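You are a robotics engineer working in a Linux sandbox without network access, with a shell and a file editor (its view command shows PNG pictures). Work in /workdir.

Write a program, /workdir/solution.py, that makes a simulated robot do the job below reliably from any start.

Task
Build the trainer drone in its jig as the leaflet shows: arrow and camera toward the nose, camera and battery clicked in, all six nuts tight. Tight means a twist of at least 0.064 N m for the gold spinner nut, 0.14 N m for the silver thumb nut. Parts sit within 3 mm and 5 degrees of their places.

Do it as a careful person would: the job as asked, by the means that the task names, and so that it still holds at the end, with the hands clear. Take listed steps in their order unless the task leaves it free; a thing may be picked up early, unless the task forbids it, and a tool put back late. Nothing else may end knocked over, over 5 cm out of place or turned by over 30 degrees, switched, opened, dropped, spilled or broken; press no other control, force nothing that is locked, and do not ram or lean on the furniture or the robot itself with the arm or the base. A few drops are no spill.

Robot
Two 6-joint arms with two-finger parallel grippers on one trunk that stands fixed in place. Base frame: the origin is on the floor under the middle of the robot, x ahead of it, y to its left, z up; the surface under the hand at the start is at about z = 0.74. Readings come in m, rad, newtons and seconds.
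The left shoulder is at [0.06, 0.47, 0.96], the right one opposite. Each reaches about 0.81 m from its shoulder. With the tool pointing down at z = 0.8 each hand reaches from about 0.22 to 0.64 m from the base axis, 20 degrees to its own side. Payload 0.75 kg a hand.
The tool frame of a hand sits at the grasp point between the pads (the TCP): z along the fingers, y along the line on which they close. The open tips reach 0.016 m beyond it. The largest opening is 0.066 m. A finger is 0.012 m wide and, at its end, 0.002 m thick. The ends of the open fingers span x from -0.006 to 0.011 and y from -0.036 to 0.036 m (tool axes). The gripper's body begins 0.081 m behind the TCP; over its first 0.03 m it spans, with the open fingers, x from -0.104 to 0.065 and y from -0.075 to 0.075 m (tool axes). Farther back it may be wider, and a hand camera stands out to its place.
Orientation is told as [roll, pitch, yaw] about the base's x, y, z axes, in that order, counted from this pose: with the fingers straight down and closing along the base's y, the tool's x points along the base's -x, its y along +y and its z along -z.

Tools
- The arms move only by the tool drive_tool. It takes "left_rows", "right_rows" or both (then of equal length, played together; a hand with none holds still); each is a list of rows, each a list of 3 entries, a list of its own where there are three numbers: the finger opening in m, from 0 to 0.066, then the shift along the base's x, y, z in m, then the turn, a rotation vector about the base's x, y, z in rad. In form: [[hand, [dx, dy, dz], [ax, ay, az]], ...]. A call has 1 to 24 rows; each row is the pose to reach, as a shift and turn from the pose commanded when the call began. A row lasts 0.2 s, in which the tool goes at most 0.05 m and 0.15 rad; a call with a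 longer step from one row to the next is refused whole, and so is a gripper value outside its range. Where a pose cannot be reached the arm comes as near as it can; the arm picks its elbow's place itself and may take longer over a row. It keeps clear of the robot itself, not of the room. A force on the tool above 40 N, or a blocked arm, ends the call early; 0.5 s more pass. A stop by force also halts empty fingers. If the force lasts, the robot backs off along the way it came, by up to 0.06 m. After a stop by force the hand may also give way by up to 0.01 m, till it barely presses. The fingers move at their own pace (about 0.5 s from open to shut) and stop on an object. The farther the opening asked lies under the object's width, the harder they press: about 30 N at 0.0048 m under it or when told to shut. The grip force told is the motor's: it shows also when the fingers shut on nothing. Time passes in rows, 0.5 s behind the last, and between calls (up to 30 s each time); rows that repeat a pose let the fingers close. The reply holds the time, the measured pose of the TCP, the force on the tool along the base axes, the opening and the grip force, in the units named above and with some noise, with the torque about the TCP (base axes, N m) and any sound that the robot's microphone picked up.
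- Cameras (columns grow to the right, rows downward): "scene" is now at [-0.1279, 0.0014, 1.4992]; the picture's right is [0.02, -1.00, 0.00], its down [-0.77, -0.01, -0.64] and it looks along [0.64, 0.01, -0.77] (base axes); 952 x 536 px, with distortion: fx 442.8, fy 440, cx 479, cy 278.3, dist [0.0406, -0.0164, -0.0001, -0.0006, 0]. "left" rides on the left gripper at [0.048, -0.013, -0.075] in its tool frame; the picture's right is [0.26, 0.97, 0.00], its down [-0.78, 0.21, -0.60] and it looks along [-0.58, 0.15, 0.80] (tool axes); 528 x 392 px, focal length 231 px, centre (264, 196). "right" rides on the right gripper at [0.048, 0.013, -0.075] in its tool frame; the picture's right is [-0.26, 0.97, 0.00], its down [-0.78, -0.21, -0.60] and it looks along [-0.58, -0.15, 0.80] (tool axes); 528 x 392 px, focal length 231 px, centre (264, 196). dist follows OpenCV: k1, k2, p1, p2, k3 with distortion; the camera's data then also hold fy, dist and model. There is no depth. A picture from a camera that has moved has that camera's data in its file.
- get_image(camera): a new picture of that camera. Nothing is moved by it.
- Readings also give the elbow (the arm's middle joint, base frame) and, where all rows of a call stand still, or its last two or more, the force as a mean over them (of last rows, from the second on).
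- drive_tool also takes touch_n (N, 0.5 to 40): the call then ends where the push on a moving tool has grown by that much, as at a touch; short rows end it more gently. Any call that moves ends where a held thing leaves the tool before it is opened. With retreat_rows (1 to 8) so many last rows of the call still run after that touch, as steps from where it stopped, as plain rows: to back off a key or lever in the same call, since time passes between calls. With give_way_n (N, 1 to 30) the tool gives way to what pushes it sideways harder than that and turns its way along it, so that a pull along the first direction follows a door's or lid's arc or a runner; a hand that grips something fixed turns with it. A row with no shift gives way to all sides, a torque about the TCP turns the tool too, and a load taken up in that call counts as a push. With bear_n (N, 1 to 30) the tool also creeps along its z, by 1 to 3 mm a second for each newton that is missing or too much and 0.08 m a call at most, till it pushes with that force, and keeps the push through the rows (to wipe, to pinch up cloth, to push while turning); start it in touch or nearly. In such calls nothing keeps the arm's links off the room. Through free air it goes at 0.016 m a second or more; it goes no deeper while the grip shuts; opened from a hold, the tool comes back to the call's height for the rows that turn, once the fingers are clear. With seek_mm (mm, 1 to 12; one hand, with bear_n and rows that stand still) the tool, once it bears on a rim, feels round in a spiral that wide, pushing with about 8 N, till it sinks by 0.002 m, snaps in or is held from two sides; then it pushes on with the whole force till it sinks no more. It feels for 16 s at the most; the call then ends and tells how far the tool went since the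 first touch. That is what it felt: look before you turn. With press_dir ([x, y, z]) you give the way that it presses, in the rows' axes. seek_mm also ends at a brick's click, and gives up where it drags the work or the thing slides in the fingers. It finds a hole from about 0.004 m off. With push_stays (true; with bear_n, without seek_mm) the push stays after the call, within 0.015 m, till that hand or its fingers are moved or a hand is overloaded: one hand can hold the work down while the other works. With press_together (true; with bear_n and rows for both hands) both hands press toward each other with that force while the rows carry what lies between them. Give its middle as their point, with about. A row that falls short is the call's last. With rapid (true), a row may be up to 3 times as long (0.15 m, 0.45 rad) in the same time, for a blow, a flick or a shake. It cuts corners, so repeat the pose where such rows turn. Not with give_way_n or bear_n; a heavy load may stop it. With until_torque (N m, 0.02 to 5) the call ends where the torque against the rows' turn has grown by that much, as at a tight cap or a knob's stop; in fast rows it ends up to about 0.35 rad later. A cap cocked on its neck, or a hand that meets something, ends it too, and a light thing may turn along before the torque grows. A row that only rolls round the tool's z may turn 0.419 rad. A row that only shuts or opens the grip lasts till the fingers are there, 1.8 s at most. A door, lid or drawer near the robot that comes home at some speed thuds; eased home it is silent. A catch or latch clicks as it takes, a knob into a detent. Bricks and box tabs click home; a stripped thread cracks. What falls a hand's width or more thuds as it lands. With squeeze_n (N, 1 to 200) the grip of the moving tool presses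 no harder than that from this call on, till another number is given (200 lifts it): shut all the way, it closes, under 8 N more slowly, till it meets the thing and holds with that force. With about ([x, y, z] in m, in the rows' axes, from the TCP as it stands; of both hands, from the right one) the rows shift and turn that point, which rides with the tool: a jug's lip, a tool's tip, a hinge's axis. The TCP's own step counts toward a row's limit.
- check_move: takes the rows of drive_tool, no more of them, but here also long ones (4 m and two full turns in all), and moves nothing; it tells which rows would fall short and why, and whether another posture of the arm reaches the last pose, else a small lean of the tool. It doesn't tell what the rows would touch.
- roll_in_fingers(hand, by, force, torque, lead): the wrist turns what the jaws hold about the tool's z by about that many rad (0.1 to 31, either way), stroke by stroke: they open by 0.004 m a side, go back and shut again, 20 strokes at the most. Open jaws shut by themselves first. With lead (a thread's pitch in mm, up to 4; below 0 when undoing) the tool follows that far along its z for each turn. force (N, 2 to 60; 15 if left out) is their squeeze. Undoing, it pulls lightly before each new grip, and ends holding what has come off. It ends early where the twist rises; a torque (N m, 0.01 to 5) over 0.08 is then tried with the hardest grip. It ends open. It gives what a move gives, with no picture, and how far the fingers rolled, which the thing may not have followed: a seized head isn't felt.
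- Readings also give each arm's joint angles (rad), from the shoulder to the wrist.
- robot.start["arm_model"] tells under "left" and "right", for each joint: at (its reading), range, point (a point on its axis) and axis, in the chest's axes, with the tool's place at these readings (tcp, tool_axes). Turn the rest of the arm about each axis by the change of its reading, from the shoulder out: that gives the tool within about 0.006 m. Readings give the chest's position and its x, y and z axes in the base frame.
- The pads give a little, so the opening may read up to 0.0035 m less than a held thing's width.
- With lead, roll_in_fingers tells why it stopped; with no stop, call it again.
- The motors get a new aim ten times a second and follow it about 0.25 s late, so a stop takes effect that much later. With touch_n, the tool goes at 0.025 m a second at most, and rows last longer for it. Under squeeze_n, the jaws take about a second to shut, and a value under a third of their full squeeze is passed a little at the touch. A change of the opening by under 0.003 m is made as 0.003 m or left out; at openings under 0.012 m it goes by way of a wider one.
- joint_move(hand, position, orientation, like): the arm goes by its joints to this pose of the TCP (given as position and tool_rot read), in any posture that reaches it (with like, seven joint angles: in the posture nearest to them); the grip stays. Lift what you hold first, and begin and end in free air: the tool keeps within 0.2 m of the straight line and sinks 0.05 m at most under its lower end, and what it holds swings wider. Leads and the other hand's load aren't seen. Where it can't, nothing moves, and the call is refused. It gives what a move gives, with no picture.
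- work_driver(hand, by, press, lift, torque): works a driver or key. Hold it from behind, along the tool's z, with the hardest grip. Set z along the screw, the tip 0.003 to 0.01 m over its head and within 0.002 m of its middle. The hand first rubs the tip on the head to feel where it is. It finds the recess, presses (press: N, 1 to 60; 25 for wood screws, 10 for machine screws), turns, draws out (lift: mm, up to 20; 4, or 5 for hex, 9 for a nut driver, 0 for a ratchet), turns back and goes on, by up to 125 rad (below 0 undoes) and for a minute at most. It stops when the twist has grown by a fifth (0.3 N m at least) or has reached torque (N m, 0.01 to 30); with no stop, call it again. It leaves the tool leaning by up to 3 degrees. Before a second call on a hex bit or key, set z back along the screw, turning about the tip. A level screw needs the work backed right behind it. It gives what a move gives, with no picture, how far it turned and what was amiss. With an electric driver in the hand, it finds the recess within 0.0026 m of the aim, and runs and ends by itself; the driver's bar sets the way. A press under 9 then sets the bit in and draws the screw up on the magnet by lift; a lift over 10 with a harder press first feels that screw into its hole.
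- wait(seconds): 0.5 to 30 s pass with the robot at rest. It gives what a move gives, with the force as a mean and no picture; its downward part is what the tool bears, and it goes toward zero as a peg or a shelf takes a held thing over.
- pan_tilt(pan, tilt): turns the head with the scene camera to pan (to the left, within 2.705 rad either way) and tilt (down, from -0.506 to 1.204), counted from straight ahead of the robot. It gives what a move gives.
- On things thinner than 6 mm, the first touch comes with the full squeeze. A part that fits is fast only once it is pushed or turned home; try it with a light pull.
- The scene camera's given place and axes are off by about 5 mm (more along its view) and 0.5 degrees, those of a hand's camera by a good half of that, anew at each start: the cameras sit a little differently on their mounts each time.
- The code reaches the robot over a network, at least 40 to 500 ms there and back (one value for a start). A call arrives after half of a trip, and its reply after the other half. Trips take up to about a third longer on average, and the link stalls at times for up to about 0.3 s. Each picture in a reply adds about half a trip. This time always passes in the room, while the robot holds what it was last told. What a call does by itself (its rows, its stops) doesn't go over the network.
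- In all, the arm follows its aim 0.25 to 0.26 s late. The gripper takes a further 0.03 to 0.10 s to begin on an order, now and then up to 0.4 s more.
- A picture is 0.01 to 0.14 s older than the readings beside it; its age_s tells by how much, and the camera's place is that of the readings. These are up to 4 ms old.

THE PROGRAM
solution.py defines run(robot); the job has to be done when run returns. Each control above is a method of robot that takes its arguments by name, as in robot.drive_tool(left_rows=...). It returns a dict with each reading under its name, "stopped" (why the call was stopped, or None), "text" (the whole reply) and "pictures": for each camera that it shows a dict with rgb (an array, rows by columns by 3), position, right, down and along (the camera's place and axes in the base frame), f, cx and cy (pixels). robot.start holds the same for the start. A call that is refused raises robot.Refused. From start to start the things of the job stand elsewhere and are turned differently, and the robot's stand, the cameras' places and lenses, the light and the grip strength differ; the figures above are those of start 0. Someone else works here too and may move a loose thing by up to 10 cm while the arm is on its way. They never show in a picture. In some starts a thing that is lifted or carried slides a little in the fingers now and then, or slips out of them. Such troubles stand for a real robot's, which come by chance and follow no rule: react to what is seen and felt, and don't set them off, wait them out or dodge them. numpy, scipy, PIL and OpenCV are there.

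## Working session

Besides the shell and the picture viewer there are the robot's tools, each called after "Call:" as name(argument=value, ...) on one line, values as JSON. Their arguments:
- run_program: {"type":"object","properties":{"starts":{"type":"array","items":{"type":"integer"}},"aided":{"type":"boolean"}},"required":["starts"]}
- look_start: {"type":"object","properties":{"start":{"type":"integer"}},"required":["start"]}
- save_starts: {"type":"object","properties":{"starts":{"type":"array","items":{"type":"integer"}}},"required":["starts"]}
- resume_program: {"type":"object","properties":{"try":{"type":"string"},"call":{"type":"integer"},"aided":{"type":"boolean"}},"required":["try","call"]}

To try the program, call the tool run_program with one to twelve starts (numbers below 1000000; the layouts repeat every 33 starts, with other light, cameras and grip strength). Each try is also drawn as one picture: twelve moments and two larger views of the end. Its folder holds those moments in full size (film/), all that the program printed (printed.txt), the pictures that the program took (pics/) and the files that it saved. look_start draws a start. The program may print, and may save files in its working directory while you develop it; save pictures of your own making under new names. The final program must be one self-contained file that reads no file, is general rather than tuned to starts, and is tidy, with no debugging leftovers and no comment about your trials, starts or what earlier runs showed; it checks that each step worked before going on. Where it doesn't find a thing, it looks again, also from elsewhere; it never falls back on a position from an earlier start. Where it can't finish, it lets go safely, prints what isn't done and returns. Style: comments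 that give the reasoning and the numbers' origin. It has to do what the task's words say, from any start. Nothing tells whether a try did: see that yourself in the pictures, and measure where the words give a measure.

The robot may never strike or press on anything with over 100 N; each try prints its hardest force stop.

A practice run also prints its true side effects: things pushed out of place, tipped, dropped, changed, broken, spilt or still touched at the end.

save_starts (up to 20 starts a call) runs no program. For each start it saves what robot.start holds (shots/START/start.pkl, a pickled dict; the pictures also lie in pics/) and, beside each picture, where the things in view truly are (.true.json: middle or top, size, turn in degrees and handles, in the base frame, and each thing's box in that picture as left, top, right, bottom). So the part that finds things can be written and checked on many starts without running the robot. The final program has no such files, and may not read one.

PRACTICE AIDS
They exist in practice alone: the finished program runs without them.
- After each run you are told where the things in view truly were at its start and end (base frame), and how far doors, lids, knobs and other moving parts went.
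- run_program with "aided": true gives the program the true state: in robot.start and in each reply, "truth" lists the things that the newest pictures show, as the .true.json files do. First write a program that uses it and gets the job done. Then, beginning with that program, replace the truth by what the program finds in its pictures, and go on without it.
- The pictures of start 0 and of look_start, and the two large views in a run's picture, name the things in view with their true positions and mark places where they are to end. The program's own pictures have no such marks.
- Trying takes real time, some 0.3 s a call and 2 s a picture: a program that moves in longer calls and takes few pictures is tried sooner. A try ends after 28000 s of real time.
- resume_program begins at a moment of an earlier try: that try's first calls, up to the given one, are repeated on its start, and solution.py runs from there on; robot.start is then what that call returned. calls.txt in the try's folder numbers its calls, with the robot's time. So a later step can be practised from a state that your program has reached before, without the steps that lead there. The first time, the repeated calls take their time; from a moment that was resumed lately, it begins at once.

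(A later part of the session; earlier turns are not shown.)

```bash
cd /workdir; grep -v "frame \[\|host \[\|in hand\|settle\|refit\|grasp miss\|  stroke " runs/038_start0/out.txt | cut -c1-190 | head -230
```

```text
 908 MARK step clock 0 cpu 1
 918 inspect spinner nut [-0.6 0.2 -0.6 | 0.3 -3.0 7.1] 0.74 foot -0.51 tilt 0.62 at [0.354 0.127 0.746]
 918    flat 0.75 foot -0.44
 918 move spinner nut left 2.06 False [430.0 130.1 747.0 | 0.0 127.3 127.3] hold [0.  0.  6.5] lean 7.26
 924 closed 12.90 of 13.80 [-0.2 -0.5 -0.5 | 0.0 -0.0 0.1]
 926    slid [-0.2 -0.1 -0.8 | 0.0 1.6 0.5] 0.58
 926    slid [-1.6 0.6 4.4 | -3.4 -38.8 3.7] 0.59
 926 MARK held clock 2383 cpu 3
 928    slid [-0.3 -0.0 -0.5 | 0.0 1.8 0.6] 0.54
 929 set down [-0.7 -1.1 -0.8 | 0.3 -0.0 -0.2]
 935 inspect spinner nut [-0.6 -3.4 -1.6 | -5.9 0.5 0.9] 0.72 foot -3.35 tilt 5.87 at [0.431 0.138 0.745]
 935    flat 0.72 foot -1.94
 935 move spinner nut left 1.91 True [592.3 36.1 802.2 | -1.6 -0.4 28.1] hold [0.  0.  6.5] lean 48.00
 941 closed 12.90 of 13.80 [-0.5 0.6 -0.6 | -0.1 -0.1 0.4]
 943    slid [-1.6 0.3 -0.6 | -0.1 10.0 -0.6] 0.40
 943    slid [-0.6 0.4 1.1 | 0.1 6.3 -2.1] 0.54
 943 MARK held clock 2420 cpu 4
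 950 peck 0 [0. 0.] [ 0.2 -1.7 -0.4]
 951    slid [-0.3 -0.1 -0.4 | 0.1 4.2 0.3] 0.49
 951 seen [-0.8 -0.2  0.4]
 951 MARK engaged clock 2438 cpu 5
 951 down [-0.7 0.3 0.4 | -0.5 -0.2 0.3]
 953 stroke left 88.00 lean -44.00
 956 nut 3.72 -> [3.1 -2.6 4.2 | -1.7 -0.2 43.6] 0.65 
 960 nut 4.18 -> [2.0 -1.6 4.5 | -0.0 -0.0 -0.0] 0.57 ([0.596, 0.035], 0.804, 94.0, 0)
 981 nut 2.73 -> [2.4 -1.6 2.6 | -0.0 -0.0 -0.0] 0.55 ([0.596, 0.035], 0.802, 32.0, 0)
 998 nut 1.24 -> [1.9 -0.4 1.9 | -0.1 -0.0 0.0] 0.56 ([0.595, 0.036], 0.801, 126.0, 0)
1009 nut 1.11 -> [1.0 0.5 0.8 | -0.1 -0.0 0.0] 0.57 ([0.595, 0.037], 0.8, 122.0, 0)
1022 nut 0.50 -> [1.6 -0.3 0.3 | -0.0 -0.0 0.0] 0.51 ([0.595, 0.036], 0.799, 94.0, 0)
1022   tighten 0.49 0.02
1035 nut 0.35 -> [3.2 -2.0 -0.1 | -0.0 0.0 -0.0] 0.56 ([0.597, 0.034], 0.799, 93.0, 0)
1035   tighten 0.48 0.12
1048 nut -0.12 -> [3.6 -2.5 0.0 | 0.0 -0.0 0.0] 0.57 ([0.597, 0.034], 0.799, 92.0, 0)
1048   tighten -0.13 0.15
1053 PLACED spinner nut [-0.7 0.5 -0.0 | -0.0 -0.0 0.2] 0.45 free [-0.2 -0.1 0.2 | -2.7 -2.6 1.2] 0.49
1053 true up -3.53 
1053 stroke left 88.00 lean -44.00
1055 nut -0.01 -> [4.2 -2.9 0.1 | 0.0 -0.0 0.2] 0.56 
1059 nut 0.06 -> [3.6 -1.7 -1.0 | -0.0 0.0 -0.0] 0.53 ([0.597, 0.034], 0.799, 92.0, 0)
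1059   again [-0.249 -0.676 -2.573]
1071 PLACED spinner nut [2.3 -1.5 -0.1 | -0.0 -0.0 0.1] 0.47 free [2.9 -2.4 -0.3 | -4.6 -3.4 -0.3] 0.53
1071 true up -2.64 
1071 stroke left 88.00 lean -44.00
1073 nut -0.06 -> [2.3 -1.8 -0.4 | -0.0 -0.0 0.1] 0.52 
1077 nut -0.42 -> [2.0 -1.6 -0.1 | -0.0 -0.0 0.0] 0.57 ([0.595, 0.036], 0.799, 94.0, 0)
1085 PLACED spinner nut [2.1 -0.9 -0.1 | -0.0 -0.0 -0.1] 0.42 free [2.8 -2.0 -0.9 | -4.1 -3.0 0.4] 0.53
1085 true up -2.16 
1085 stroke left 88.00 lean -44.00
1087 nut -0.13 -> [2.1 -1.7 -0.2 | -0.0 -0.0 -0.1] 0.57 
1091 nut -0.16 -> [1.4 -1.3 0.1 | -0.0 -0.0 0.0] 0.58 ([0.595, 0.036], 0.799, 94.0, 0)
1099 PLACED spinner nut [1.6 -0.7 -0.0 | -0.0 -0.0 -0.3] 0.47 free [2.1 -1.3 0.1 | -3.0 -2.7 -0.5] 0.52
1099 true up -1.66 
1099 MARK step clock 2901 cpu 11
1105 inspect spinner nut [-1.3 -9.1 7.3 | -21.3 126.2 94.7] 0.53 foot -5.58 tilt 16.29 at [0.297 0.241 0.746]
1105 move spinner nut left 1.02 False [350.0 -20.0 740.0 | 0.0 0.0 90.0] hold [0.  0.  6.5] lean 5.79
1113 closed 12.90 of 13.80 [-0.0 0.3 0.2 | -0.2 0.0 0.1]
1115    slid [0.8 -0.1 0.3 | 0.2 -9.0 0.6] 0.51
1115    slid [-4.0 0.3 4.4 | -7.4 43.6 1.7] 0.56
1115 MARK held clock 2936 cpu 16
1119 set down [-3.4 -0.4 3.0 | -0.2 0.9 0.1]
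1128 inspect spinner nut [6.1 -8.7 7.2 | 28.5 -117.1 -110.7] 0.71 foot -0.31 tilt 3.56 at [ 0.35  -0.018  0.747]
1128    flat 0.72 foot -0.36
1128 move spinner nut right 1.91 True [588.2 -137.8 802.1 | 1.5 -1.2 74.2] hold [0.  0.  6.5] lean 48.03
1134 closed 12.60 of 13.80 [-1.1 0.1 -0.1 | 0.1 -0.0 0.4]
1136    slid [0.2 -0.2 0.8 | 0.1 10.8 1.2] 0.52
1136    slid [-0.6 -0.3 1.0 | 3.8 0.0 1.6] 0.62
1136 MARK held clock 2988 cpu 18
1139    slid [0.1 -0.0 0.1 | 0.1 7.4 0.1] 0.56
1142 peck 0 [0. 0.] [ 2.7 -0.1  1.3]
1143 seen [2.5 0.1 1. ]
1143 MARK engaged clock 3005 cpu 19
1143 down [0.8 -2.3 1.0 | -0.7 -0.7 -0.5]
1145 stroke right 128.00 lean -32.00
1148 nut 3.63 -> [-3.5 -1.8 3.6 | 1.5 -1.2 74.7] 0.09 
1148 TROUBLE the spinner nut is not where it should be 
1148 MARK trouble clock 3018 cpu 20
1155 frame raised 0.51 [-0.3 -0.1 0.2 | 0.1 0.2 0.0] 0.61
1161 search spinner nut 1 -> 0 [(array([0.421, 0.413, 0.746]), np.float64(0.76)), (array([0.329, 0.368, 0.745]), np.float64(0.72)), (array([ 0.645, -0.276,  0.746]), np.float64(0.68))]
1165 inspect spinner nut [1.3 -0.9 -0.1 | -5.0 -4.0 9.9] 0.69 foot -1.22 tilt 4.44 at [ 0.645 -0.276  0.746]
1165    flat 0.67 foot -0.18
1165 move spinner nut right 2.15 False [380.0 -220.1 747.0 | 90.0 0.0 0.0] hold [0.  0.  6.5] lean 11.74
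1170 closed 12.60 of 13.80 [0.4 0.9 -0.2 | -0.3 0.2 0.1]
1172    slid [-0.6 -0.1 -0.7 | 0.1 1.3 -0.6] 0.54
1172    slid [-2.6 -0.4 4.4 | 2.2 -34.8 -1.5] 0.61
1172 MARK held clock 3070 cpu 25
1174    slid [-0.6 -0.0 -0.6 | 0.1 1.3 -0.5] 0.52
1175 set down [0.8 -0.6 -0.2 | 0.3 -0.2 0.2]
1182 inspect spinner nut [0.6 -2.3 -1.8 | -7.5 0.4 2.7] 0.67 foot -2.24 tilt 7.50 at [ 0.381 -0.228  0.746]
1182    flat 0.67 foot -0.42
1182 move spinner nut right 1.87 True [588.2 -137.8 802.1 | 1.5 -1.2 74.2] hold [0.  0.  6.5] lean 48.05
1190 closed 12.30 of 13.80 [-0.7 -0.6 -0.3 | -0.1 -0.1 -0.4]
1192    slid [-1.3 -0.1 -0.4 | -0.1 -1.3 -0.6] 0.53
1192    slid [-2.0 -0.7 2.0 | 4.4 7.5 5.2] 0.61
1192 MARK held clock 3114 cpu 28
1195    slid [0.0 0.1 -0.2 | -0.0 8.0 0.1] 0.57
1197    slid [-0.0 0.0 -0.3 | 0.0 4.6 -0.1] 0.55
1198 peck 0 [0. 0.] [1.1 0.8 3.7]
1199 peck 1 [-0.25 -0.25] [1.9 0.6 2.4]
1200 peck 2 [-0.75  0.25] [-0.   0.5  0.1]
1201    slid [-0.4 -0.0 -0.4 | 0.1 7.3 0.1] 0.53
1201 seen [0.7 0.6 1.2]
1201 MARK engaged clock 3132 cpu 28
1201 down [0.8 -0.5 1.2 | 0.1 -0.1 0.4]
1203 stroke right 128.00 lean -32.00
1206 nut 3.63 -> [0.3 -0.4 4.1 | 1.5 -1.2 74.7] 0.66 
1210 nut 4.05 -> [-0.2 -0.1 5.2 | 0.0 -0.1 0.0] 0.67 
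1225 nut 3.52 -> [0.7 0.4 3.2 | -0.0 -0.0 0.0] 0.63 
1240 nut 1.54 -> [0.8 0.5 1.5 | 0.0 -0.0 0.0] 0.64 
1249 nut 0.67 -> [0.1 0.3 0.7 | 0.0 -0.0 0.0] 0.65 
1249   tighten 0.92 -0.01
1258 nut 0.50 -> [0.5 0.8 0.3 | 0.0 -0.0 0.0] 0.63 
1258   tighten 0.48 0.03
1267 nut 0.33 -> [-0.4 -0.2 0.4 | 0.0 -0.0 0.0] 0.65 
1267   tighten -0.10 0.08
1272 PLACED spinner nut [0.0 -0.0 0.0 | 0.0 -0.0 -0.0] 0.55 free [0.2 -0.0 0.3 | 0.6 -1.8 -0.9] 0.55
1272 true up -0.44 
1272 MARK step clock 3412 cpu 31
1280 inspect spinner nut [0.7 -0.2 -0.5 | -0.2 -0.8 -0.9] 0.65 foot -2.01 tilt 0.05 at [0.329 0.368 0.745]
1280    flat 0.66 foot -1.96
1280 move spinner nut left 2.68 True [417.6 41.6 802.1 | -0.4 -0.6 -31.6] hold [0.  0.  6.5] lean 36.01
1287 closed 12.90 of 13.80 [-0.4 0.8 -0.2 | 0.2 -0.0 0.2]
1289    slid [-1.0 -0.0 -0.6 | -0.0 -1.9 0.0] 0.59
1289    slid [0.6 0.8 3.1 | -1.9 29.2 -2.3] 0.61
1289 MARK held clock 3448 cpu 33
1292    slid [0.2 -0.0 -0.5 | -0.0 1.2 -0.0] 0.57
1295 peck 0 [0. 0.] [ 0.1 -0.6  1.3]
1296 seen [-0.2 -0.4  1.2]
1296 MARK engaged clock 3462 cpu 33
1296 down [0.1 -0.4 1.2 | -0.0 -0.6 -0.2]
1298 stroke left 124.00 lean -4.00
1301 nut 3.58 -> [0.3 0.5 3.7 | -0.3 -0.6 -31.2] 0.56 
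1305 nut 3.73 -> [2.3 2.4 4.0 | -0.0 0.0 0.0] 0.54 
1305   again [-2.961  0.513 -4.062]
1311   again [-0.001  0.346 -2.567]
1328 nut 2.35 -> [2.3 2.3 2.6 | -0.0 0.0 0.0] 0.51 
1330   again [-0.87   0.94  -2.658]
1344 nut 1.20 -> [1.6 2.5 1.2 | 0.0 -0.0 0.0] 0.48 
1355 nut 0.50 -> [1.9 1.5 0.3 | -0.0 0.0 0.0] 0.53 
1355   tighten 0.78 -0.01
1366 nut 0.32 -> [2.1 1.5 -1.0 | -0.0 0.0 -0.0] 0.50 
1366   tighten 1.21 0.01
1367 STOP drive_tool stopped in row 22 (left hand): the force on the tool passed its limit at 40 N (the readings are from after the stop); the commanded pose is now the measured one
1367 TROUBLE the left hand was stopped: stopped in row 22 (left hand): the force on the tool passed its limit at 40 N (the readings are from after the stop); the commanded pose is now the me
1367 MARK trouble clock 3733 cpu 35
1377 frame raised 1.20 [0.2 -0.9 0.8 | 0.3 0.2 0.2] 0.59
1377 stroke left 124.00 lean -4.00
1382 nut -1.01 -> [0.8 0.4 -0.9 | 0.0 -0.0 0.0] 0.62 
1386 nut -0.89 -> [2.5 1.0 0.4 | -0.0 -0.0 0.0] 0.51 
1386   again [-2.025  0.705 -3.156]
1394   again [-1.711  0.187 -3.352]
1405 nut 0.42 -> [3.1 1.7 0.8 | 0.0 0.0 -0.0] 0.48 
1405   tighten -0.33 0.00
1405   again [-0.695 -1.035 -2.189]
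1418 nut 0.50 -> [3.8 2.4 0.7 | -0.0 0.0 0.0] 0.50 
1418   tighten 0.10 0.01
1422   again [-0.842  0.376 -2.571]
1433 nut 0.50 -> [4.3 3.0 0.6 | 0.0 0.0 0.0] 0.48 
1433   tighten 0.10 0.01
1438 PLACED spinner nut [-1.8 0.6 -0.1 | -0.0 -0.0 0.0] 0.52 free [-1.5 0.3 -0.7 | -1.3 -1.8 -1.1] 0.55
1438 true up -4.35 
1438 stroke right 112.00 lean -32.00
1443 nut -0.08 -> [4.0 2.6 -0.5 | -0.0 -0.0 0.0] 0.65 
1447 nut -0.52 -> [3.1 3.3 0.1 | 0.0 -0.0 -0.0] 0.62 
1458 PLACED spinner nut [2.7 3.8 -0.1 | -0.0 -0.0 0.2] 0.54 free [2.9 3.5 -0.5 | -1.2 -1.2 0.3] 0.55
1458 true up -4.57 
1458 stroke right 120.00 lean -32.00
1463 nut -0.05 -> [3.4 2.7 -0.4 | -0.0 -0.0 0.2] 0.65 
1467 nut -0.37 -> [3.0 3.8 -0.1 | -0.0 -0.0 -0.0] 0.65 
1478 PLACED spinner nut [2.6 3.7 -0.1 | -0.0 -0.0 0.3] 0.52 free [2.6 3.4 -0.8 | -0.9 0.3 0.5] 0.55
1478 true up -4.41 
1478 stroke right 112.00 lean -32.00
1483 nut -0.09 -> [2.9 2.7 -0.3 | -0.0 -0.0 0.3] 0.65 
1487 nut -0.30 -> [2.5 3.5 0.2 | 0.0 -0.0 -0.0] 0.66 
1498 PLACED spinner nut [2.6 3.7 -0.1 | -0.0 -0.0 0.2] 0.54 free [2.7 3.3 -0.6 | -1.7 0.0 1.4] 0.55
1498 true up -4.43 
1498 stroke right 112.00 lean -32.00
1503 nut -0.08 -> [2.4 3.1 -0.1 | -0.0 -0.0 0.2] 0.67 
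1507 nut -0.10 -> [2.3 3.7 0.5 | 0.0 -0.0 -0.0] 0.66 
1511 MARK step clock 4137 cpu 46
1519 inspect spinner nut [-0.1 -3.6 0.7 | -9.6 -2.3 -0.4] 0.69 foot -4.30 tilt 9.66 at [0.42  0.413 0.744]
1519    flat 0.68 foot -2.45
1519 move spinner nut left 1.93 True [414.0 -133.9 803.6 | -0.7 -0.1 59.2] hold [0.  0.  6.5] lean 42.00
1526 closed 12.90 of 13.80 [-0.4 -0.4 0.4 | -0.1 -0.1 -0.1]
1528    slid [-0.6 0.1 -0.7 | 0.1 -2.9 1.3] 0.57
1528    slid [1.2 0.6 1.1 | -3.8 22.0 -3.5] 0.60
1528 MARK held clock 4174 cpu 48
1531    slid [-0.3 0.1 0.1 | -0.0 -1.1 -0.0] 0.54
1533    slid [-0.3 0.0 -0.0 | -0.0 -1.1 -0.2] 0.48
1534 peck 0 [0. 0.] [-0.6 -0.4 -0. ]
1535 seen [-0.2 -0.3 -0.8]
1535 MARK engaged clock 4191 cpu 49
1535 down [-0.4 0.0 -0.8 | -0.3 0.0 -0.1]
1537 stroke right 128.00 lean 0.00
1541 nut 5.11 -> [0.8 0.1 5.1 | -0.7 -0.2 59.7] 0.38 
1545 nut 5.09 -> [0.0 1.4 5.5 | 0.0 -0.0 0.0] 0.39 
1560 nut 3.78 -> [0.3 1.4 3.7 | 0.0 0.0 0.0] 0.42 
1575 nut 1.97 -> [0.7 2.1 1.8 | 0.0 -0.0 0.0] 0.36 
1582 nut 1.22 -> [0.8 2.2 1.6 | 0.0 0.0 -0.0] 0.34 
1591 nut 0.71 -> [0.5 2.3 0.7 | 0.0 -0.0 0.0] 0.33 
1591   tighten 0.96 0.02
1600 nut 0.50 -> [-0.3 2.6 0.6 | 0.0 0.0 -0.0] 0.35 
1600   tighten 0.15 0.10
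1605 PLACED spinner nut [0.1 -0.9 0.0 | 0.0 0.0 0.0] 0.30 free [0.1 -0.8 0.2 | 1.0 -0.4 0.2] 0.30
1605 true up -1.32 
1611 frame raised 1.04 [0.3 -0.1 0.7 | -0.0 0.2 -0.0] 0.61
1615 FINISHED ['a thumb nut not tight', 'a thumb nut not tight']
1615 END rss 194 cpu 54.12 clock 4488.90 wall 1166.82
```

View /workdir/runs/038_start0/film.png

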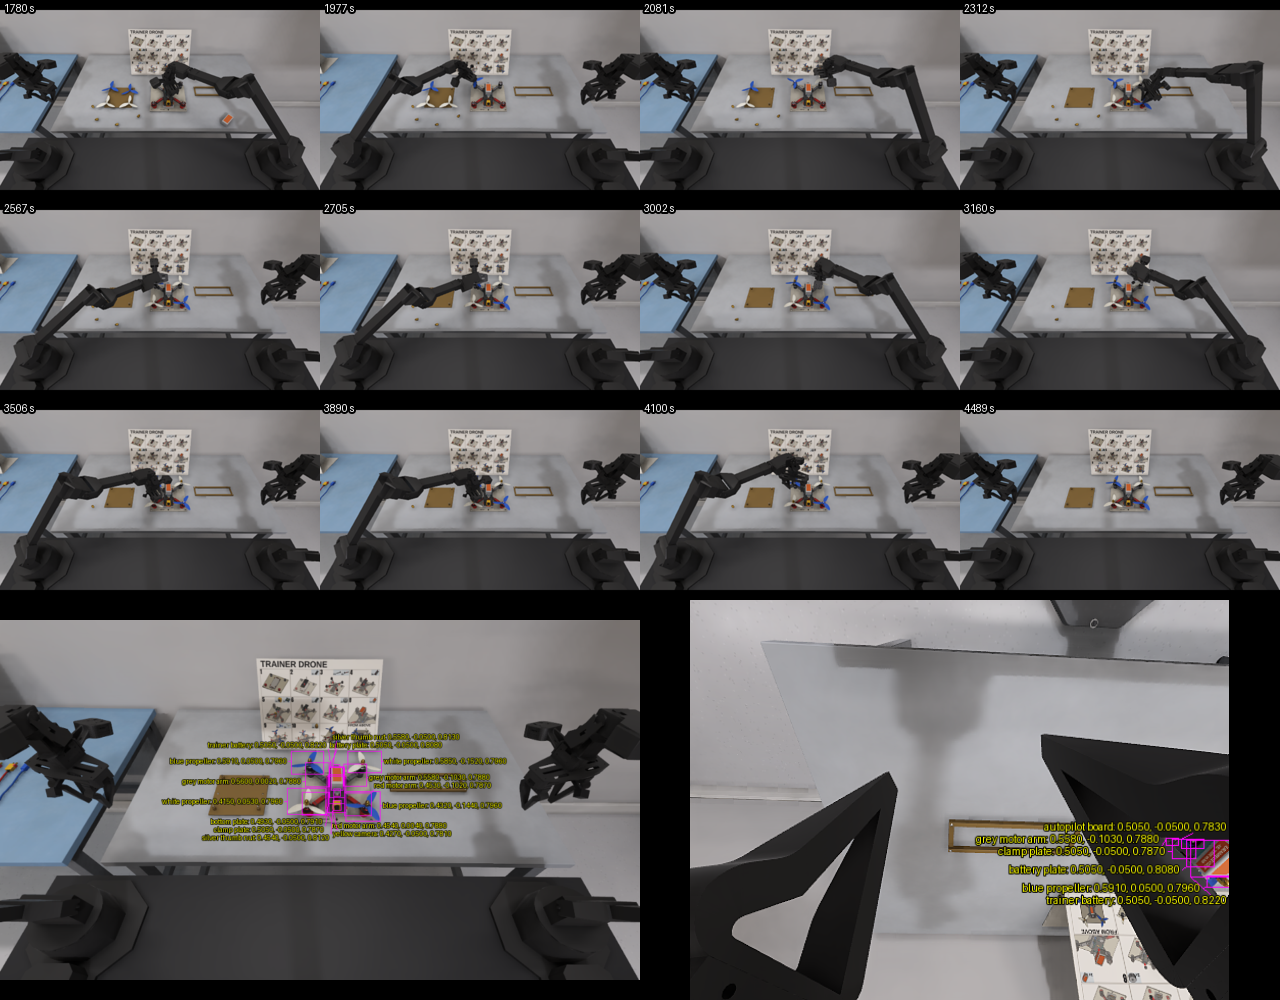

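```bash
cd /workdir; awk '$1>=1296 && $1<=1460' runs/038_start0/out.txt | grep -v "in hand\|refit" | cut -c1-150 | head -120; awk '$1>=1022 && $1<=1048' runs/038_start0/out.txt | grep stroke | cut -c1-150;  awk '$1>=1240 && $1<=1267' runs/038_start0/out.txt | grep stroke | cut -c1-150; awk '$1>=1582 && $1<=1600' runs/038_start0/out.txt | grep stroke | cut -c1-150
```

```text
1296 frame [-1.0 -1.4 1.4 | 0.4 0.3 0.2] 0.46 3676.24
1296 host [-0.0 0.5 -0.0 | 0.0 0.0 -0.2] 0.53 545.12
1296 seen [-0.2 -0.4  1.2]
1296 MARK engaged clock 3462 cpu 33
1296 down [0.1 -0.4 1.2 | -0.0 -0.6 -0.2]
1298 stroke left 124.00 lean -4.00
1301 frame [-0.2 -0.4 0.0 | -0.4 0.7 -0.1] 0.30 4368.76
1301 nut 3.58 -> [0.3 0.5 3.7 | -0.3 -0.6 -31.2] 0.56 
1305 frame [-1.2 -2.0 1.7 | 0.7 0.1 -0.0] 0.33 6219.75
1305 nut 3.73 -> [2.3 2.4 4.0 | -0.0 0.0 0.0] 0.54 
1305   again [-2.961  0.513 -4.062]
1307   settle [-0.497 -0.516  1.394]
1308   settle [ 0.772 -0.979  1.034]
1310   stroke 10 [-2.1  1.9 -1.3] [ 0.6 -0.1 -2.3] 12.60 9.30 tz 0.09
1311   again [-0.001  0.346 -2.567]
1313   settle [ 0.229 -0.571  1.603]
1314   settle [ 0.107 -0.324  2.296]
1316   stroke 10 [-0.1 -0.2 -0.2] [-1.   0.5 -0.8] 13.40 7.50 tz 0.08
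1318   stroke 10 [ 0.1 -1.1 -0.6] [-0.4  0.7 -2.7] 13.40 8.40 tz 0.04
1320   stroke 10 [-0.3  0.3 -1.9] [-0.5  0.9 -2.7] 12.60 9.50 tz 0.07
1322   stroke 10 [ 0.7  0.2 -1.7] [-0.5  0.8 -2. ] 13.20 8.60 tz 0.07
1324   stroke 10 [-0.2 -1.2 -1.3] [-1.3  0.8 -1.8] 13.40 8.40 tz 0.08
1328 nut 2.35 -> [2.3 2.3 2.6 | -0.0 0.0 0.0] 0.51 
1329   stroke 10 [-0.3 -0.4 -0.7] [-0.2  0.5 -1.3] 12.90 9.10 tz -0.01
1330   again [-0.87   0.94  -2.658]
1332   settle [-0.676  0.776 -0.572]
1333   settle [ 0.451 -0.437 -0.389]
1334   stroke 10 [ 0.5 -0.4 -0.4] [-1.1  0.3  0.3] 12.90 8.30 tz 0.12
1336   stroke 10 [ 0.1 -0.4 -0.6] [-0.3  0.2 -0.9] 13.40 8.50 tz 0.08
1338   stroke 10 [ 0.1  0.1 -1. ] [-0.5  0.4 -2.3] 13.40 8.80 tz 0.03
1340   stroke 10 [-0.6  1.  -1.7] [ 0.4  0.7 -2.6] 12.60 9.20 tz 0.08
1344 nut 1.20 -> [1.6 2.5 1.2 | 0.0 -0.0 0.0] 0.48 
1345   stroke 17 [ 0.3 -0.8 -0.7] [-0.6  0.4 -1.1] 12.90 17.00 tz 0.07
1347   stroke 17 [0.8 0.  0.7] [0.1 0.1 0.1] 13.20 17.80 tz 0.05
1349   stroke 17 [ 0.5 -0.4  0.2] [-0.3  0.  -0.2] 12.90 17.30 tz 0.06
1351   stroke 17 [-0.5 -0.1  0.4] [ 0.3 -0.2 -0.2] 12.60 14.80 tz 0.06
1355 nut 0.50 -> [1.9 1.5 0.3 | -0.0 0.0 0.0] 0.53 
1355   tighten 0.78 -0.01
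1356   stroke 17 [0.1 1.6 0.1] [ 0.2  0.5 -1.2] 12.90 17.10 tz 0.09
1358   stroke 17 [-0.2  1.3 -1.6] [-0.7  0.6 -2. ] 13.20 15.30 tz 0.07
1360   stroke 17 [-1.   0.  -1.4] [ 0.5  0.6 -2. ] 12.90 17.00 tz 0.10
1362   stroke 17 [-0.6  0.3  0.2] [-0.3  0.9  0.1] 12.90 15.70 tz 0.06
1366 nut 0.32 -> [2.1 1.5 -1.0 | -0.0 0.0 -0.0] 0.50 
1366   tighten 1.21 0.01
1367 STOP drive_tool stopped in row 22 (left hand): the force on the tool passed its limit at 40 N (the readings are from after the stop); the command
1367 TROUBLE the left hand was stopped: stopped in row 22 (left hand): the force on the tool passed its limit at 40 N (the readings are from after the
1367 MARK trouble clock 3733 cpu 35
1377 frame raised 1.20 [0.2 -0.9 0.8 | 0.3 0.2 0.2] 0.59
1377 stroke left 124.00 lean -4.00
1382 frame [-0.6 -0.5 0.4 | -0.1 0.7 -0.1] 0.31 4241.46
1382 nut -1.01 -> [0.8 0.4 -0.9 | 0.0 -0.0 0.0] 0.62 
1386 frame [-1.3 -1.3 0.5 | 0.2 -0.2 -0.1] 0.29 6445.67
1386 nut -0.89 -> [2.5 1.0 0.4 | -0.0 -0.0 0.0] 0.51 
1386   again [-2.025  0.705 -3.156]
1388   settle [ 1.634 -0.978  1.617]
1389   settle [-0.466 -1.199 -1.558]
1391   stroke 17 [-0.8  0.3 -1.2] [-0.6  1.3 -1.2] 12.90 15.60 tz 0.08
1393   stroke 17 [-0.3 -0.2 -0.7] [-0.3  1.3 -1.3] 12.90 16.40 tz 0.07
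1394   again [-1.711  0.187 -3.352]
1396   settle [-0.398 -0.554  2.647]
1397   settle [-0.705 -0.522  1.556]
1399   stroke 17 [-0.1  0.   1.4] [ 0.   1.3 -0.1] 12.90 15.60 tz 0.06
1401   stroke 17 [ 0.7  0.3 -0.9] [-0.5  1.7 -1.4] 12.90 16.50 tz 0.07
1405 nut 0.42 -> [3.1 1.7 0.8 | 0.0 0.0 -0.0] 0.48 
1405   tighten -0.33 0.00
1405   again [-0.695 -1.035 -2.189]
1407   settle [ 0.303 -0.917 -0.284]
1408   stroke 19 [ 0.3 -0.9 -0.3] [ 0.   1.2 -0. ] 12.90 18.30 tz 0.13
1410   stroke 19 [0.9 0.  1.4] [-0.2  1.4  0.9] 12.90 18.20 tz 0.10
1412   stroke 19 [ 0.3  1.  -2.1] [-0.2  1.6 -1.3] 12.90 18.30 tz 0.03
1414   stroke 19 [ 0.7 -0.1  1.4] [-0.3  1.6  0.5] 12.90 18.60 tz 0.05
1418 nut 0.50 -> [3.8 2.4 0.7 | -0.0 0.0 0.0] 0.50 
1418   tighten 0.10 0.01
1419   stroke 21 [ 0.  -0.9  1.1] [-0.5  1.   0.7] 12.90 17.50 tz 0.09
1421   stroke 21 [-0.9  0.6 -1.6] [ 0.3  1.  -0.9] 12.90 19.00 tz 0.12
1422   again [-0.842  0.376 -2.571]
1424   settle [ 0.653 -1.182  4.189]
1425   settle [ 0.552 -1.253  3.698]
1427   stroke 21 [ 1.2 -0.1  2.7] [-0.6  1.2 -0.4] 12.90 18.70 tz 0.04
1429   stroke 21 [-0.4  0.6 -2.4] [-0.4  1.3 -2.3] 12.90 18.40 tz 0.06
1433 nut 0.50 -> [4.3 3.0 0.6 | 0.0 0.0 0.0] 0.48 
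1433   tighten 0.10 0.01
1438 PLACED spinner nut [-1.8 0.6 -0.1 | -0.0 -0.0 0.0] 0.52 free [-1.5 0.3 -0.7 | -1.3 -1.8 -1.1] 0.55
1438 true up -4.35 
1438 stroke right 112.00 lean -32.00
1443 frame [-1.7 0.3 1.7 | 0.5 -0.0 0.1] 0.33 4488.19
1443 nut -0.08 -> [4.0 2.6 -0.5 | -0.0 -0.0 0.0] 0.65 
1447 frame [-0.3 -0.4 0.3 | 0.1 0.6 -0.0] 0.31 6009.30
1447 nut -0.52 -> [3.1 3.3 0.1 | 0.0 -0.0 -0.0] 0.62 
1458 PLACED spinner nut [2.7 3.8 -0.1 | -0.0 -0.0 0.2] 0.54 free [2.9 3.5 -0.5 | -1.2 -1.2 0.3] 0.55
1458 true up -4.57 
1458 stroke right 120.00 lean -32.00
1023   stroke 17 [-0.2  0.5  1. ] [ 0.2 -1.3  0.2] 13.20 17.70 tz 0.17
1025   stroke 17 [0.3 0.7 0.4] [ 0.2 -0.4 -0.5] 13.20 16.90 tz 0.11
1027   stroke 17 [-1.   0.2  0.7] [ 0.8 -0.7  0. ] 13.20 18.40 tz 0.22
1029   stroke 17 [-0.1 -0.4  0.6] [ 1.1 -0.9 -0.4] 13.20 16.80 tz 0.11
1031   stroke 17 [ 0.3 -0.4 -0.9] [ 0.6  0.7 -0.9] 12.90 16.80 tz 0.19
1036   stroke 17 [-1.   1.4  0.2] [-0.  -1.2 -0.4] 13.20 17.90 tz 0.17
1038   stroke 17 [-0.2  0.3 -0.6] [-0.3 -0.2 -1.2] 13.20 17.50 tz 0.24
1040   stroke 17 [0.  0.3 0.6] [-0.  -0.2 -1. ] 13.20 17.20 tz 0.20
1042   stroke 17 [-0.3  0.6  0.3] [-0.1 -0.4 -1.4] 13.20 17.50 tz 0.16
1044   stroke 17 [-0.5  0.7  0.1] [ 0.  -0.5 -1.1] 13.20 17.00 tz 0.23
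1241   stroke 17 [ 0.3 -0.2 -0.3] [-0.2  1.1 -0.4] 12.60 16.20 tz 0.02
1243   stroke 17 [ 0.4 -0.4 -0.6] [0.4 1.2 0. ] 12.60 17.50 tz 0.02
1245   stroke 17 [-0.   1.  -0.2] [-0.   0.   0.1] 12.60 17.40 tz 0.05
1250   stroke 17 [-0.2 -0.2  0.6] [0.6 0.5 0.9] 12.90 16.40 tz 0.04
1252   stroke 17 [ 0.3  0.7 -0.1] [0.4 0.1 0.1] 12.90 16.80 tz 0.11
1254   stroke 17 [-0.8 -0.4  0.8] [ 1.  -0.1  0.4] 13.20 17.10 tz 0.08
1259   stroke 17 [ 0.1 -0.5 -0.9] [ 1.6 -2.1 -0.2] 13.20 17.30 tz 0.11
1261   stroke 17 [-0.5  0.3 -0.4] [ 2.1 -3.6  0.4] 13.20 18.00 tz 0.16
1263   stroke 17 [-0.   0.7  0.1] [ 1.1 -1.7 -0. ] 13.20 17.80 tz 0.11
1583   stroke 17 [1.2 0.1 0.2] [-2.   0.8 -3.2] 12.60 17.10 tz 0.04
1585   stroke 17 [ 0.1  0.5 -1.2] [-0.8  0.  -2.2] 12.60 16.70 tz 0.04
1587   stroke 17 [-1.3 -0.8 -0.7] [-0.3  0.1 -1.3] 13.20 17.70 tz 0.07
1592   stroke 17 [0.4 0.5 1. ] [ 0.9 -0.2 -0.4] 12.90 16.80 tz 0.12
1594   stroke 17 [-0.6 -0.3 -1.1] [-0.8  0.4 -1.7] 12.90 16.60 tz 0.09
1596   stroke 17 [-0.5 -0.3 -2.3] [-0.7  0.5 -2.4] 12.90 16.00 tz 0.16
```

```bash
cd /workdir; python tmp/nv.py 038_start0 4 200 1305_*nut 1355_*nut 1366_*nut 1433_*nut 1545_*nut 1600_*nut
```

```text
12
```

View /workdir/tmp/m.png

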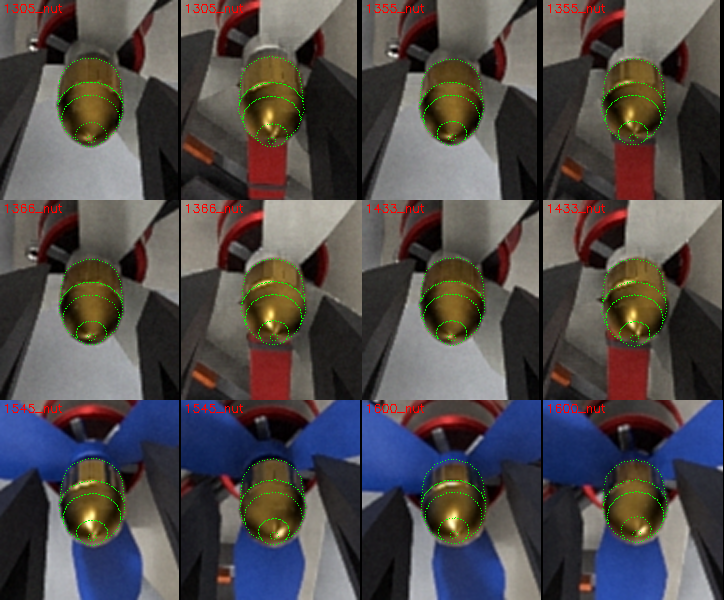

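```bash
cd /workdir; cat tmp/nv.py tmp/rp.py; ls runs/038_start0; ls runs/038_start0/pics | head -5; python - <<'E'
import re
t=open('/workdir/runs/038_start0/replies.txt').read().split('--- ')
for r in t:
    if r.startswith('1367 ') or r.startswith('1362 '): print(r[:1500])
E
```

```text
"""nv.py run cols size(auto crop px or scale) patterns... -> tmp/m.png"""
import sys;sys.path.insert(0,'/workdir/dev')
from dbg import *;from parts import *
K={k.name:k.shape for k in list(KIT)+[JIG,RACK,PEG_BOARD,LEAFLET]}
def loadnote(f):
    d,B,O=pickle.load(open(f,'rb'));v=View.__new__(View);v.__dict__.update(d);v.covered=np.zeros(v.rgb.shape[:2],np.uint8)
    dec=lambda L:[(K[s] if isinstance(s,str) else Shape(s),T) for s,T in L]
    return v,dec(B),dec(O)
if __name__=='__main__':
    run=glob.glob(f'/workdir/runs/{sys.argv[1]}*')[0];sc=float(sys.argv[3]);ims=[]
    for pat in sys.argv[4:]:
        if '-' in pat and pat.replace('-','').isdigit():
            a,b=map(int,pat.split('-'));F=[f for f in sorted(glob.glob(run+'/notes/*')) if a<=int(f.split('/')[-1][:4])<=b]
        else: F=sorted(glob.glob(f'{run}/notes/*{pat}*'))
        for f in F:
            v,B,O=loadnote(f);n=f.split('/')[-1][:-4];crop=None
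            if sc>20 and B:
                uv=v.pixels(apply(B[0][1],np.vstack([B[0][0].a,B[0][0].b])));c=np.r_[np.maximum(uv.min(0)-30,0),np.minimum(uv.max(0)+30,v.size)].astype(int)
                if min(c[2]-c[0],c[3]-c[1])>10: crop=c
            ims.append(draw(v,B,sc,crop,O,n[:4]+n[9:]))
    mont(ims,'/workdir/tmp/m.png',int(sys.argv[2]));print(len(ims))
import sys,glob
run=glob.glob('runs/'+sys.argv[1]+'*')[0];side=sys.argv[2];a,b=map(int,sys.argv[3].split('-'))
keys=[side+'_'+k for k in (sys.argv[4].split(',') if len(sys.argv)>4 else('pos','wrist','width'))]
for blk in open(run+'/replies.txt').read().split('--- ')[1:]:
    L=blk.split('\n');n=int(L[0].split()[0])
    if a<=n<=b: print(L[0][:60],'|',' '.join(l.split(': ',1)[1] for l in L if l.startswith(tuple(keys))),[l[:150] for l in L[1:] if not l.startswith(('left','right','clock','chest','head pan','stops so')) and l])
calls.txt
film
film.png
marks
notes
out.txt
pics
printed.txt
replies.txt
solution.py
1000_left.json
1000_left.png
1004_left.json
1004_left.png
1006_left.json
1362 drive_tool {'squeeze_n': 17}
clock: 3720.6
left_position: [0.4155, 0.0371, 0.8239]
left_tool_rot: [0.047, -0.105, 3.032]
left_wrist_force: [-15.1, 18.8, 2.3]
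left_ft_torque: [-0.08, -0.01, 0.07]
left_width: 0.0129
left_grip_force: 15.7
left_joint angles: [0.846, 0.935, 0.0, 0.862, 0.106, 1.391, -2.426]
left_elbow: [0.2438, 0.263, 1.0899]
right_position: [0.2815, -0.4742, 0.9924]
right_tool_rot: [-0.053, -0.042, 0.337]
right_wrist_force: [-0.5, 0.4, 0.4]
right_ft_torque: [0.02, -0.02, 0.01]
right_width: 0.0661
right_grip_force: 0.0
right_joint angles: [0.014, -0.471, 0.0, 2.251, -0.038, 1.306, -0.314]
right_elbow: [-0.023, -0.4711, 1.2541]
left joints allow a turn about the tool's z of: [0.524, -5.411]
chest position: [-0.0002, 0.0, 0.96]
chest axes: [[1.0, 0.0, 0.0], [0.0, 1.0, 0.0], [0.0, 0.0, 1.0]]
head pan, tilt: [0.0, 0.901]
stops so far: 3, the hardest at 40 N

1367 drive_tool {'squeeze_n': 17}
clock: 3733.4
left_position: [0.4081, 0.0364, 0.8245]
left_tool_rot: [0.025, -0.131, -3.105]
left_wrist_force: [4.5, -4.6, 2.3]
left_ft_torque: [0.24, 0.09, -0.09]
left_width: 0.012
left_grip_force: 14.2
left_joint angles: [0.853, 0.93, 0.0, 0.873, 0.117, 1.403, -2.276]
left_elbow: [0.242, 0.262, 1.0918]
right_position: [0.2815, -0.4742, 0.9924]
right_tool_rot: [-0.053, -0.042, 0.337]
right_wrist_force: [0.6, -0.5, -0.2]
right_ft_torque: [0.0, -0.04, 0.01]
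right_width: 0.0661
right_grip_force: 0.0
right_joint angles: [0.014, -0.471, 0.0, 2.251, -0.038, 1.306, -0.314]
right_elbow: [-0.023, -0.4711, 1.2541]
left joints allow a turn about the tool's z of: [0.698, -5.236]
chest position: [-0.0002, 0.0, 0.96]
chest axes: [[1.0, 0.0, 0.0001], [0.0, 1.0, 0.0], [-0.0001, 0.0, 1.0]]
head pan, tilt: [0.0, 0.901]
stops so far: 4, the hardest at 40 N
stopped in row 22 (left hand): the force on the tool passed its limit at 40 N (the readings are from after the stop); the commanded pose is now the measured one
```

```bash
cd /workdir; python tmp/rp.py 038 right 1444-1454 | cut -c1-170; python tmp/rp.py 038 left 1060-1066 | cut -c1-170; python tmp/rp.py 038 left 1345-1367 pos,wrist,ft| cut -c1-170;  python tmp/rp.py 038 left 1023-1045 pos,wrist,ft| grep squee | cut -c1-170
```

```text
1444 drive_tool {} | [0.407, 0.0549, 0.8276] [-9.1, -22.9, 3.7] 0.0235 []
1446 drive_tool {} | [0.4179, 0.0424, 0.8208] [-18.0, -17.6, 3.1] 0.0235 []
1448 drive_tool {'squeeze_n': 10} | [0.4181, 0.0426, 0.8209] [-13.7, -13.4, 2.5] 0.0134 []
1449 drive_tool {} | [0.417, 0.0419, 0.8211] [14.1, 16.7, -5.7] 0.0132 []
1450 drive_tool {} | [0.4172, 0.0415, 0.8211] [11.7, 12.9, -4.9] 0.0252 []
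1451 drive_tool {} | [0.4174, 0.0423, 0.8696] [0.6, 0.3, -9.1] 0.0252 []
1452 drive_tool {} | [0.3038, -0.4574, 0.9978] [12.0, 1.4, 1.2] 0.0252 []
1453 drive_tool {} | [0.2855, -0.4713, 0.9937] [11.8, 1.8, 0.8] 0.0252 []
1454 drive_tool {} | [0.2845, -0.4718, 0.9935] [9.4, 0.7, 0.8] 0.0252 []
1060 drive_tool {} | [0.5902, 0.0395, 0.8217] [23.8, -27.0, -6.4] 0.0235 []
1061 drive_tool {} | [0.5901, 0.0387, 0.8135] [-18.8, 21.9, 3.4] 0.0235 []
1062 drive_tool {} | [0.5914, 0.0383, 0.8153] [24.2, -27.4, -8.8] 0.0235 []
1063 drive_tool {} | [0.5903, 0.0386, 0.8154] [24.3, -27.2, -7.2] 0.0235 []
1064 drive_tool {'squeeze_n': 10} | [0.5915, 0.0384, 0.8199] [22.2, -25.5, -0.3] 0.0134 []
1065 drive_tool {} | [0.589, 0.0404, 0.82] [24.6, -25.0, -0.9] 0.0134 []
1066 drive_tool {} | [0.5885, 0.04, 0.823] [-3.8, 5.5, -5.2] 0.0252 []
1345 drive_tool {'squeeze_n': 17} | [0.4149, 0.0376, 0.8228] [-15.1, 18.3, 0.7] [-0.21, -0.1, 0.09] []
1346 drive_tool {} | [0.4185, 0.0364, 0.8242] [-1.3, 2.3, 4.2] [0.11, 0.18, 0.0] []
1347 drive_tool {'squeeze_n': 17} | [0.4155, 0.0373, 0.8239] [-11.0, 13.0, 3.2] [-0.24, -0.31, 0.06] []
1348 drive_tool {} | [0.4182, 0.036, 0.8237] [-5.1, 6.7, 3.7] [0.09, 0.11, -0.02] []
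1349 drive_tool {'squeeze_n': 17} | [0.4151, 0.0373, 0.8236] [-5.6, 6.6, 3.1] [-0.06, 0.03, 0.06] []
1350 drive_tool {} | [0.4172, 0.0362, 0.8239] [-1.9, 2.4, 3.6] [0.0, 0.08, -0.03] []
1351 drive_tool {'squeeze_n': 17} | [0.4158, 0.0371, 0.8236] [-11.8, 13.9, 0.6] [-0.29, -0.17, 0.08] []
1352 drive_tool {} | [0.4154, 0.0366, 0.8235] [5.1, -5.8, 3.6] [0.31, 0.22, -0.06] []
1354 drive_tool {} | [0.4181, 0.0369, 0.8235] [3.0, -2.9, 4.4] [0.3, 0.34, -0.02] []
1356 drive_tool {'squeeze_n': 17} | [0.416, 0.0367, 0.8226] [-19.6, 22.5, -0.5] [-0.39, -0.19, 0.12] []
1357 drive_tool {} | [0.4178, 0.0366, 0.8219] [-13.2, 15.0, 0.7] [-0.35, -0.26, 0.03] []
1358 drive_tool {'squeeze_n': 17} | [0.4151, 0.0368, 0.8218] [-19.1, 24.2, 0.2] [-0.37, -0.18, 0.1] []
1359 drive_tool {} | [0.417, 0.0353, 0.8221] [-6.8, 8.4, 1.8] [-0.11, -0.01, -0.01] []
1360 drive_tool {'squeeze_n': 17} | [0.4163, 0.0368, 0.8218] [-17.3, 22.1, -0.5] [-0.37, -0.25, 0.12] []
1361 drive_tool {} | [0.4174, 0.0356, 0.8237] [-0.5, 1.8, 2.3] [0.1, 0.16, -0.01] []
1362 drive_tool {'squeeze_n': 17} | [0.4155, 0.0371, 0.8239] [-15.1, 18.8, 2.3] [-0.08, -0.01, 0.07] []
1363 drive_tool {} | [0.4155, 0.0365, 0.8238] [-8.8, 10.0, 2.0] [0.28, 0.32, -0.01] []
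1365 drive_tool {} | [0.4182, 0.034, 0.8247] [-2.1, 4.3, 4.6] [0.09, 0.12, -0.03] []
1367 drive_tool {'squeeze_n': 17} | [0.4081, 0.0364, 0.8245] [4.5, -4.6, 2.3] [0.24, 0.09, -0.09] ['stopped in row 22 (left hand): the force on the tool passed its limit 
1023 drive_tool {'squeeze_n': 17} | [0.5988, 0.0469, 0.8279] [-25.8, 12.1, 5.3] [-0.17, -0.26, 0.4] []
1025 drive_tool {'squeeze_n': 17} | [0.5989, 0.0478, 0.8271] [-26.7, 12.6, 4.5] [0.0, -0.29, 0.39] []
1027 drive_tool {'squeeze_n': 17} | [0.5994, 0.0475, 0.8277] [-25.4, 12.3, 3.6] [-0.15, -0.22, 0.41] []
1029 drive_tool {'squeeze_n': 17} | [0.5997, 0.0473, 0.8273] [-26.2, 13.1, 5.2] [-0.15, -0.26, 0.34] []
1031 drive_tool {'squeeze_n': 17} | [0.5992, 0.0489, 0.8267] [-26.2, 12.1, 3.8] [-0.19, -0.26, 0.42] []
1036 drive_tool {'squeeze_n': 17} | [0.6001, 0.0453, 0.8272] [-26.5, 12.1, 4.0] [-0.2, -0.3, 0.43] []
1038 drive_tool {'squeeze_n': 17} | [0.5999, 0.0463, 0.8265] [-26.9, 13.1, 4.0] [-0.16, -0.22, 0.43] []
1040 drive_tool {'squeeze_n': 17} | [0.6001, 0.0462, 0.8267] [-27.4, 13.8, 4.5] [-0.16, -0.2, 0.37] []
1042 drive_tool {'squeeze_n': 17} | [0.6, 0.046, 0.8263] [-27.3, 12.0, 4.7] [-0.14, -0.27, 0.4] []
1044 drive_tool {'squeeze_n': 17} | [0.6002, 0.046, 0.8266] [-27.6, 11.7, 4.7] [-0.17, -0.22, 0.42] []
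```

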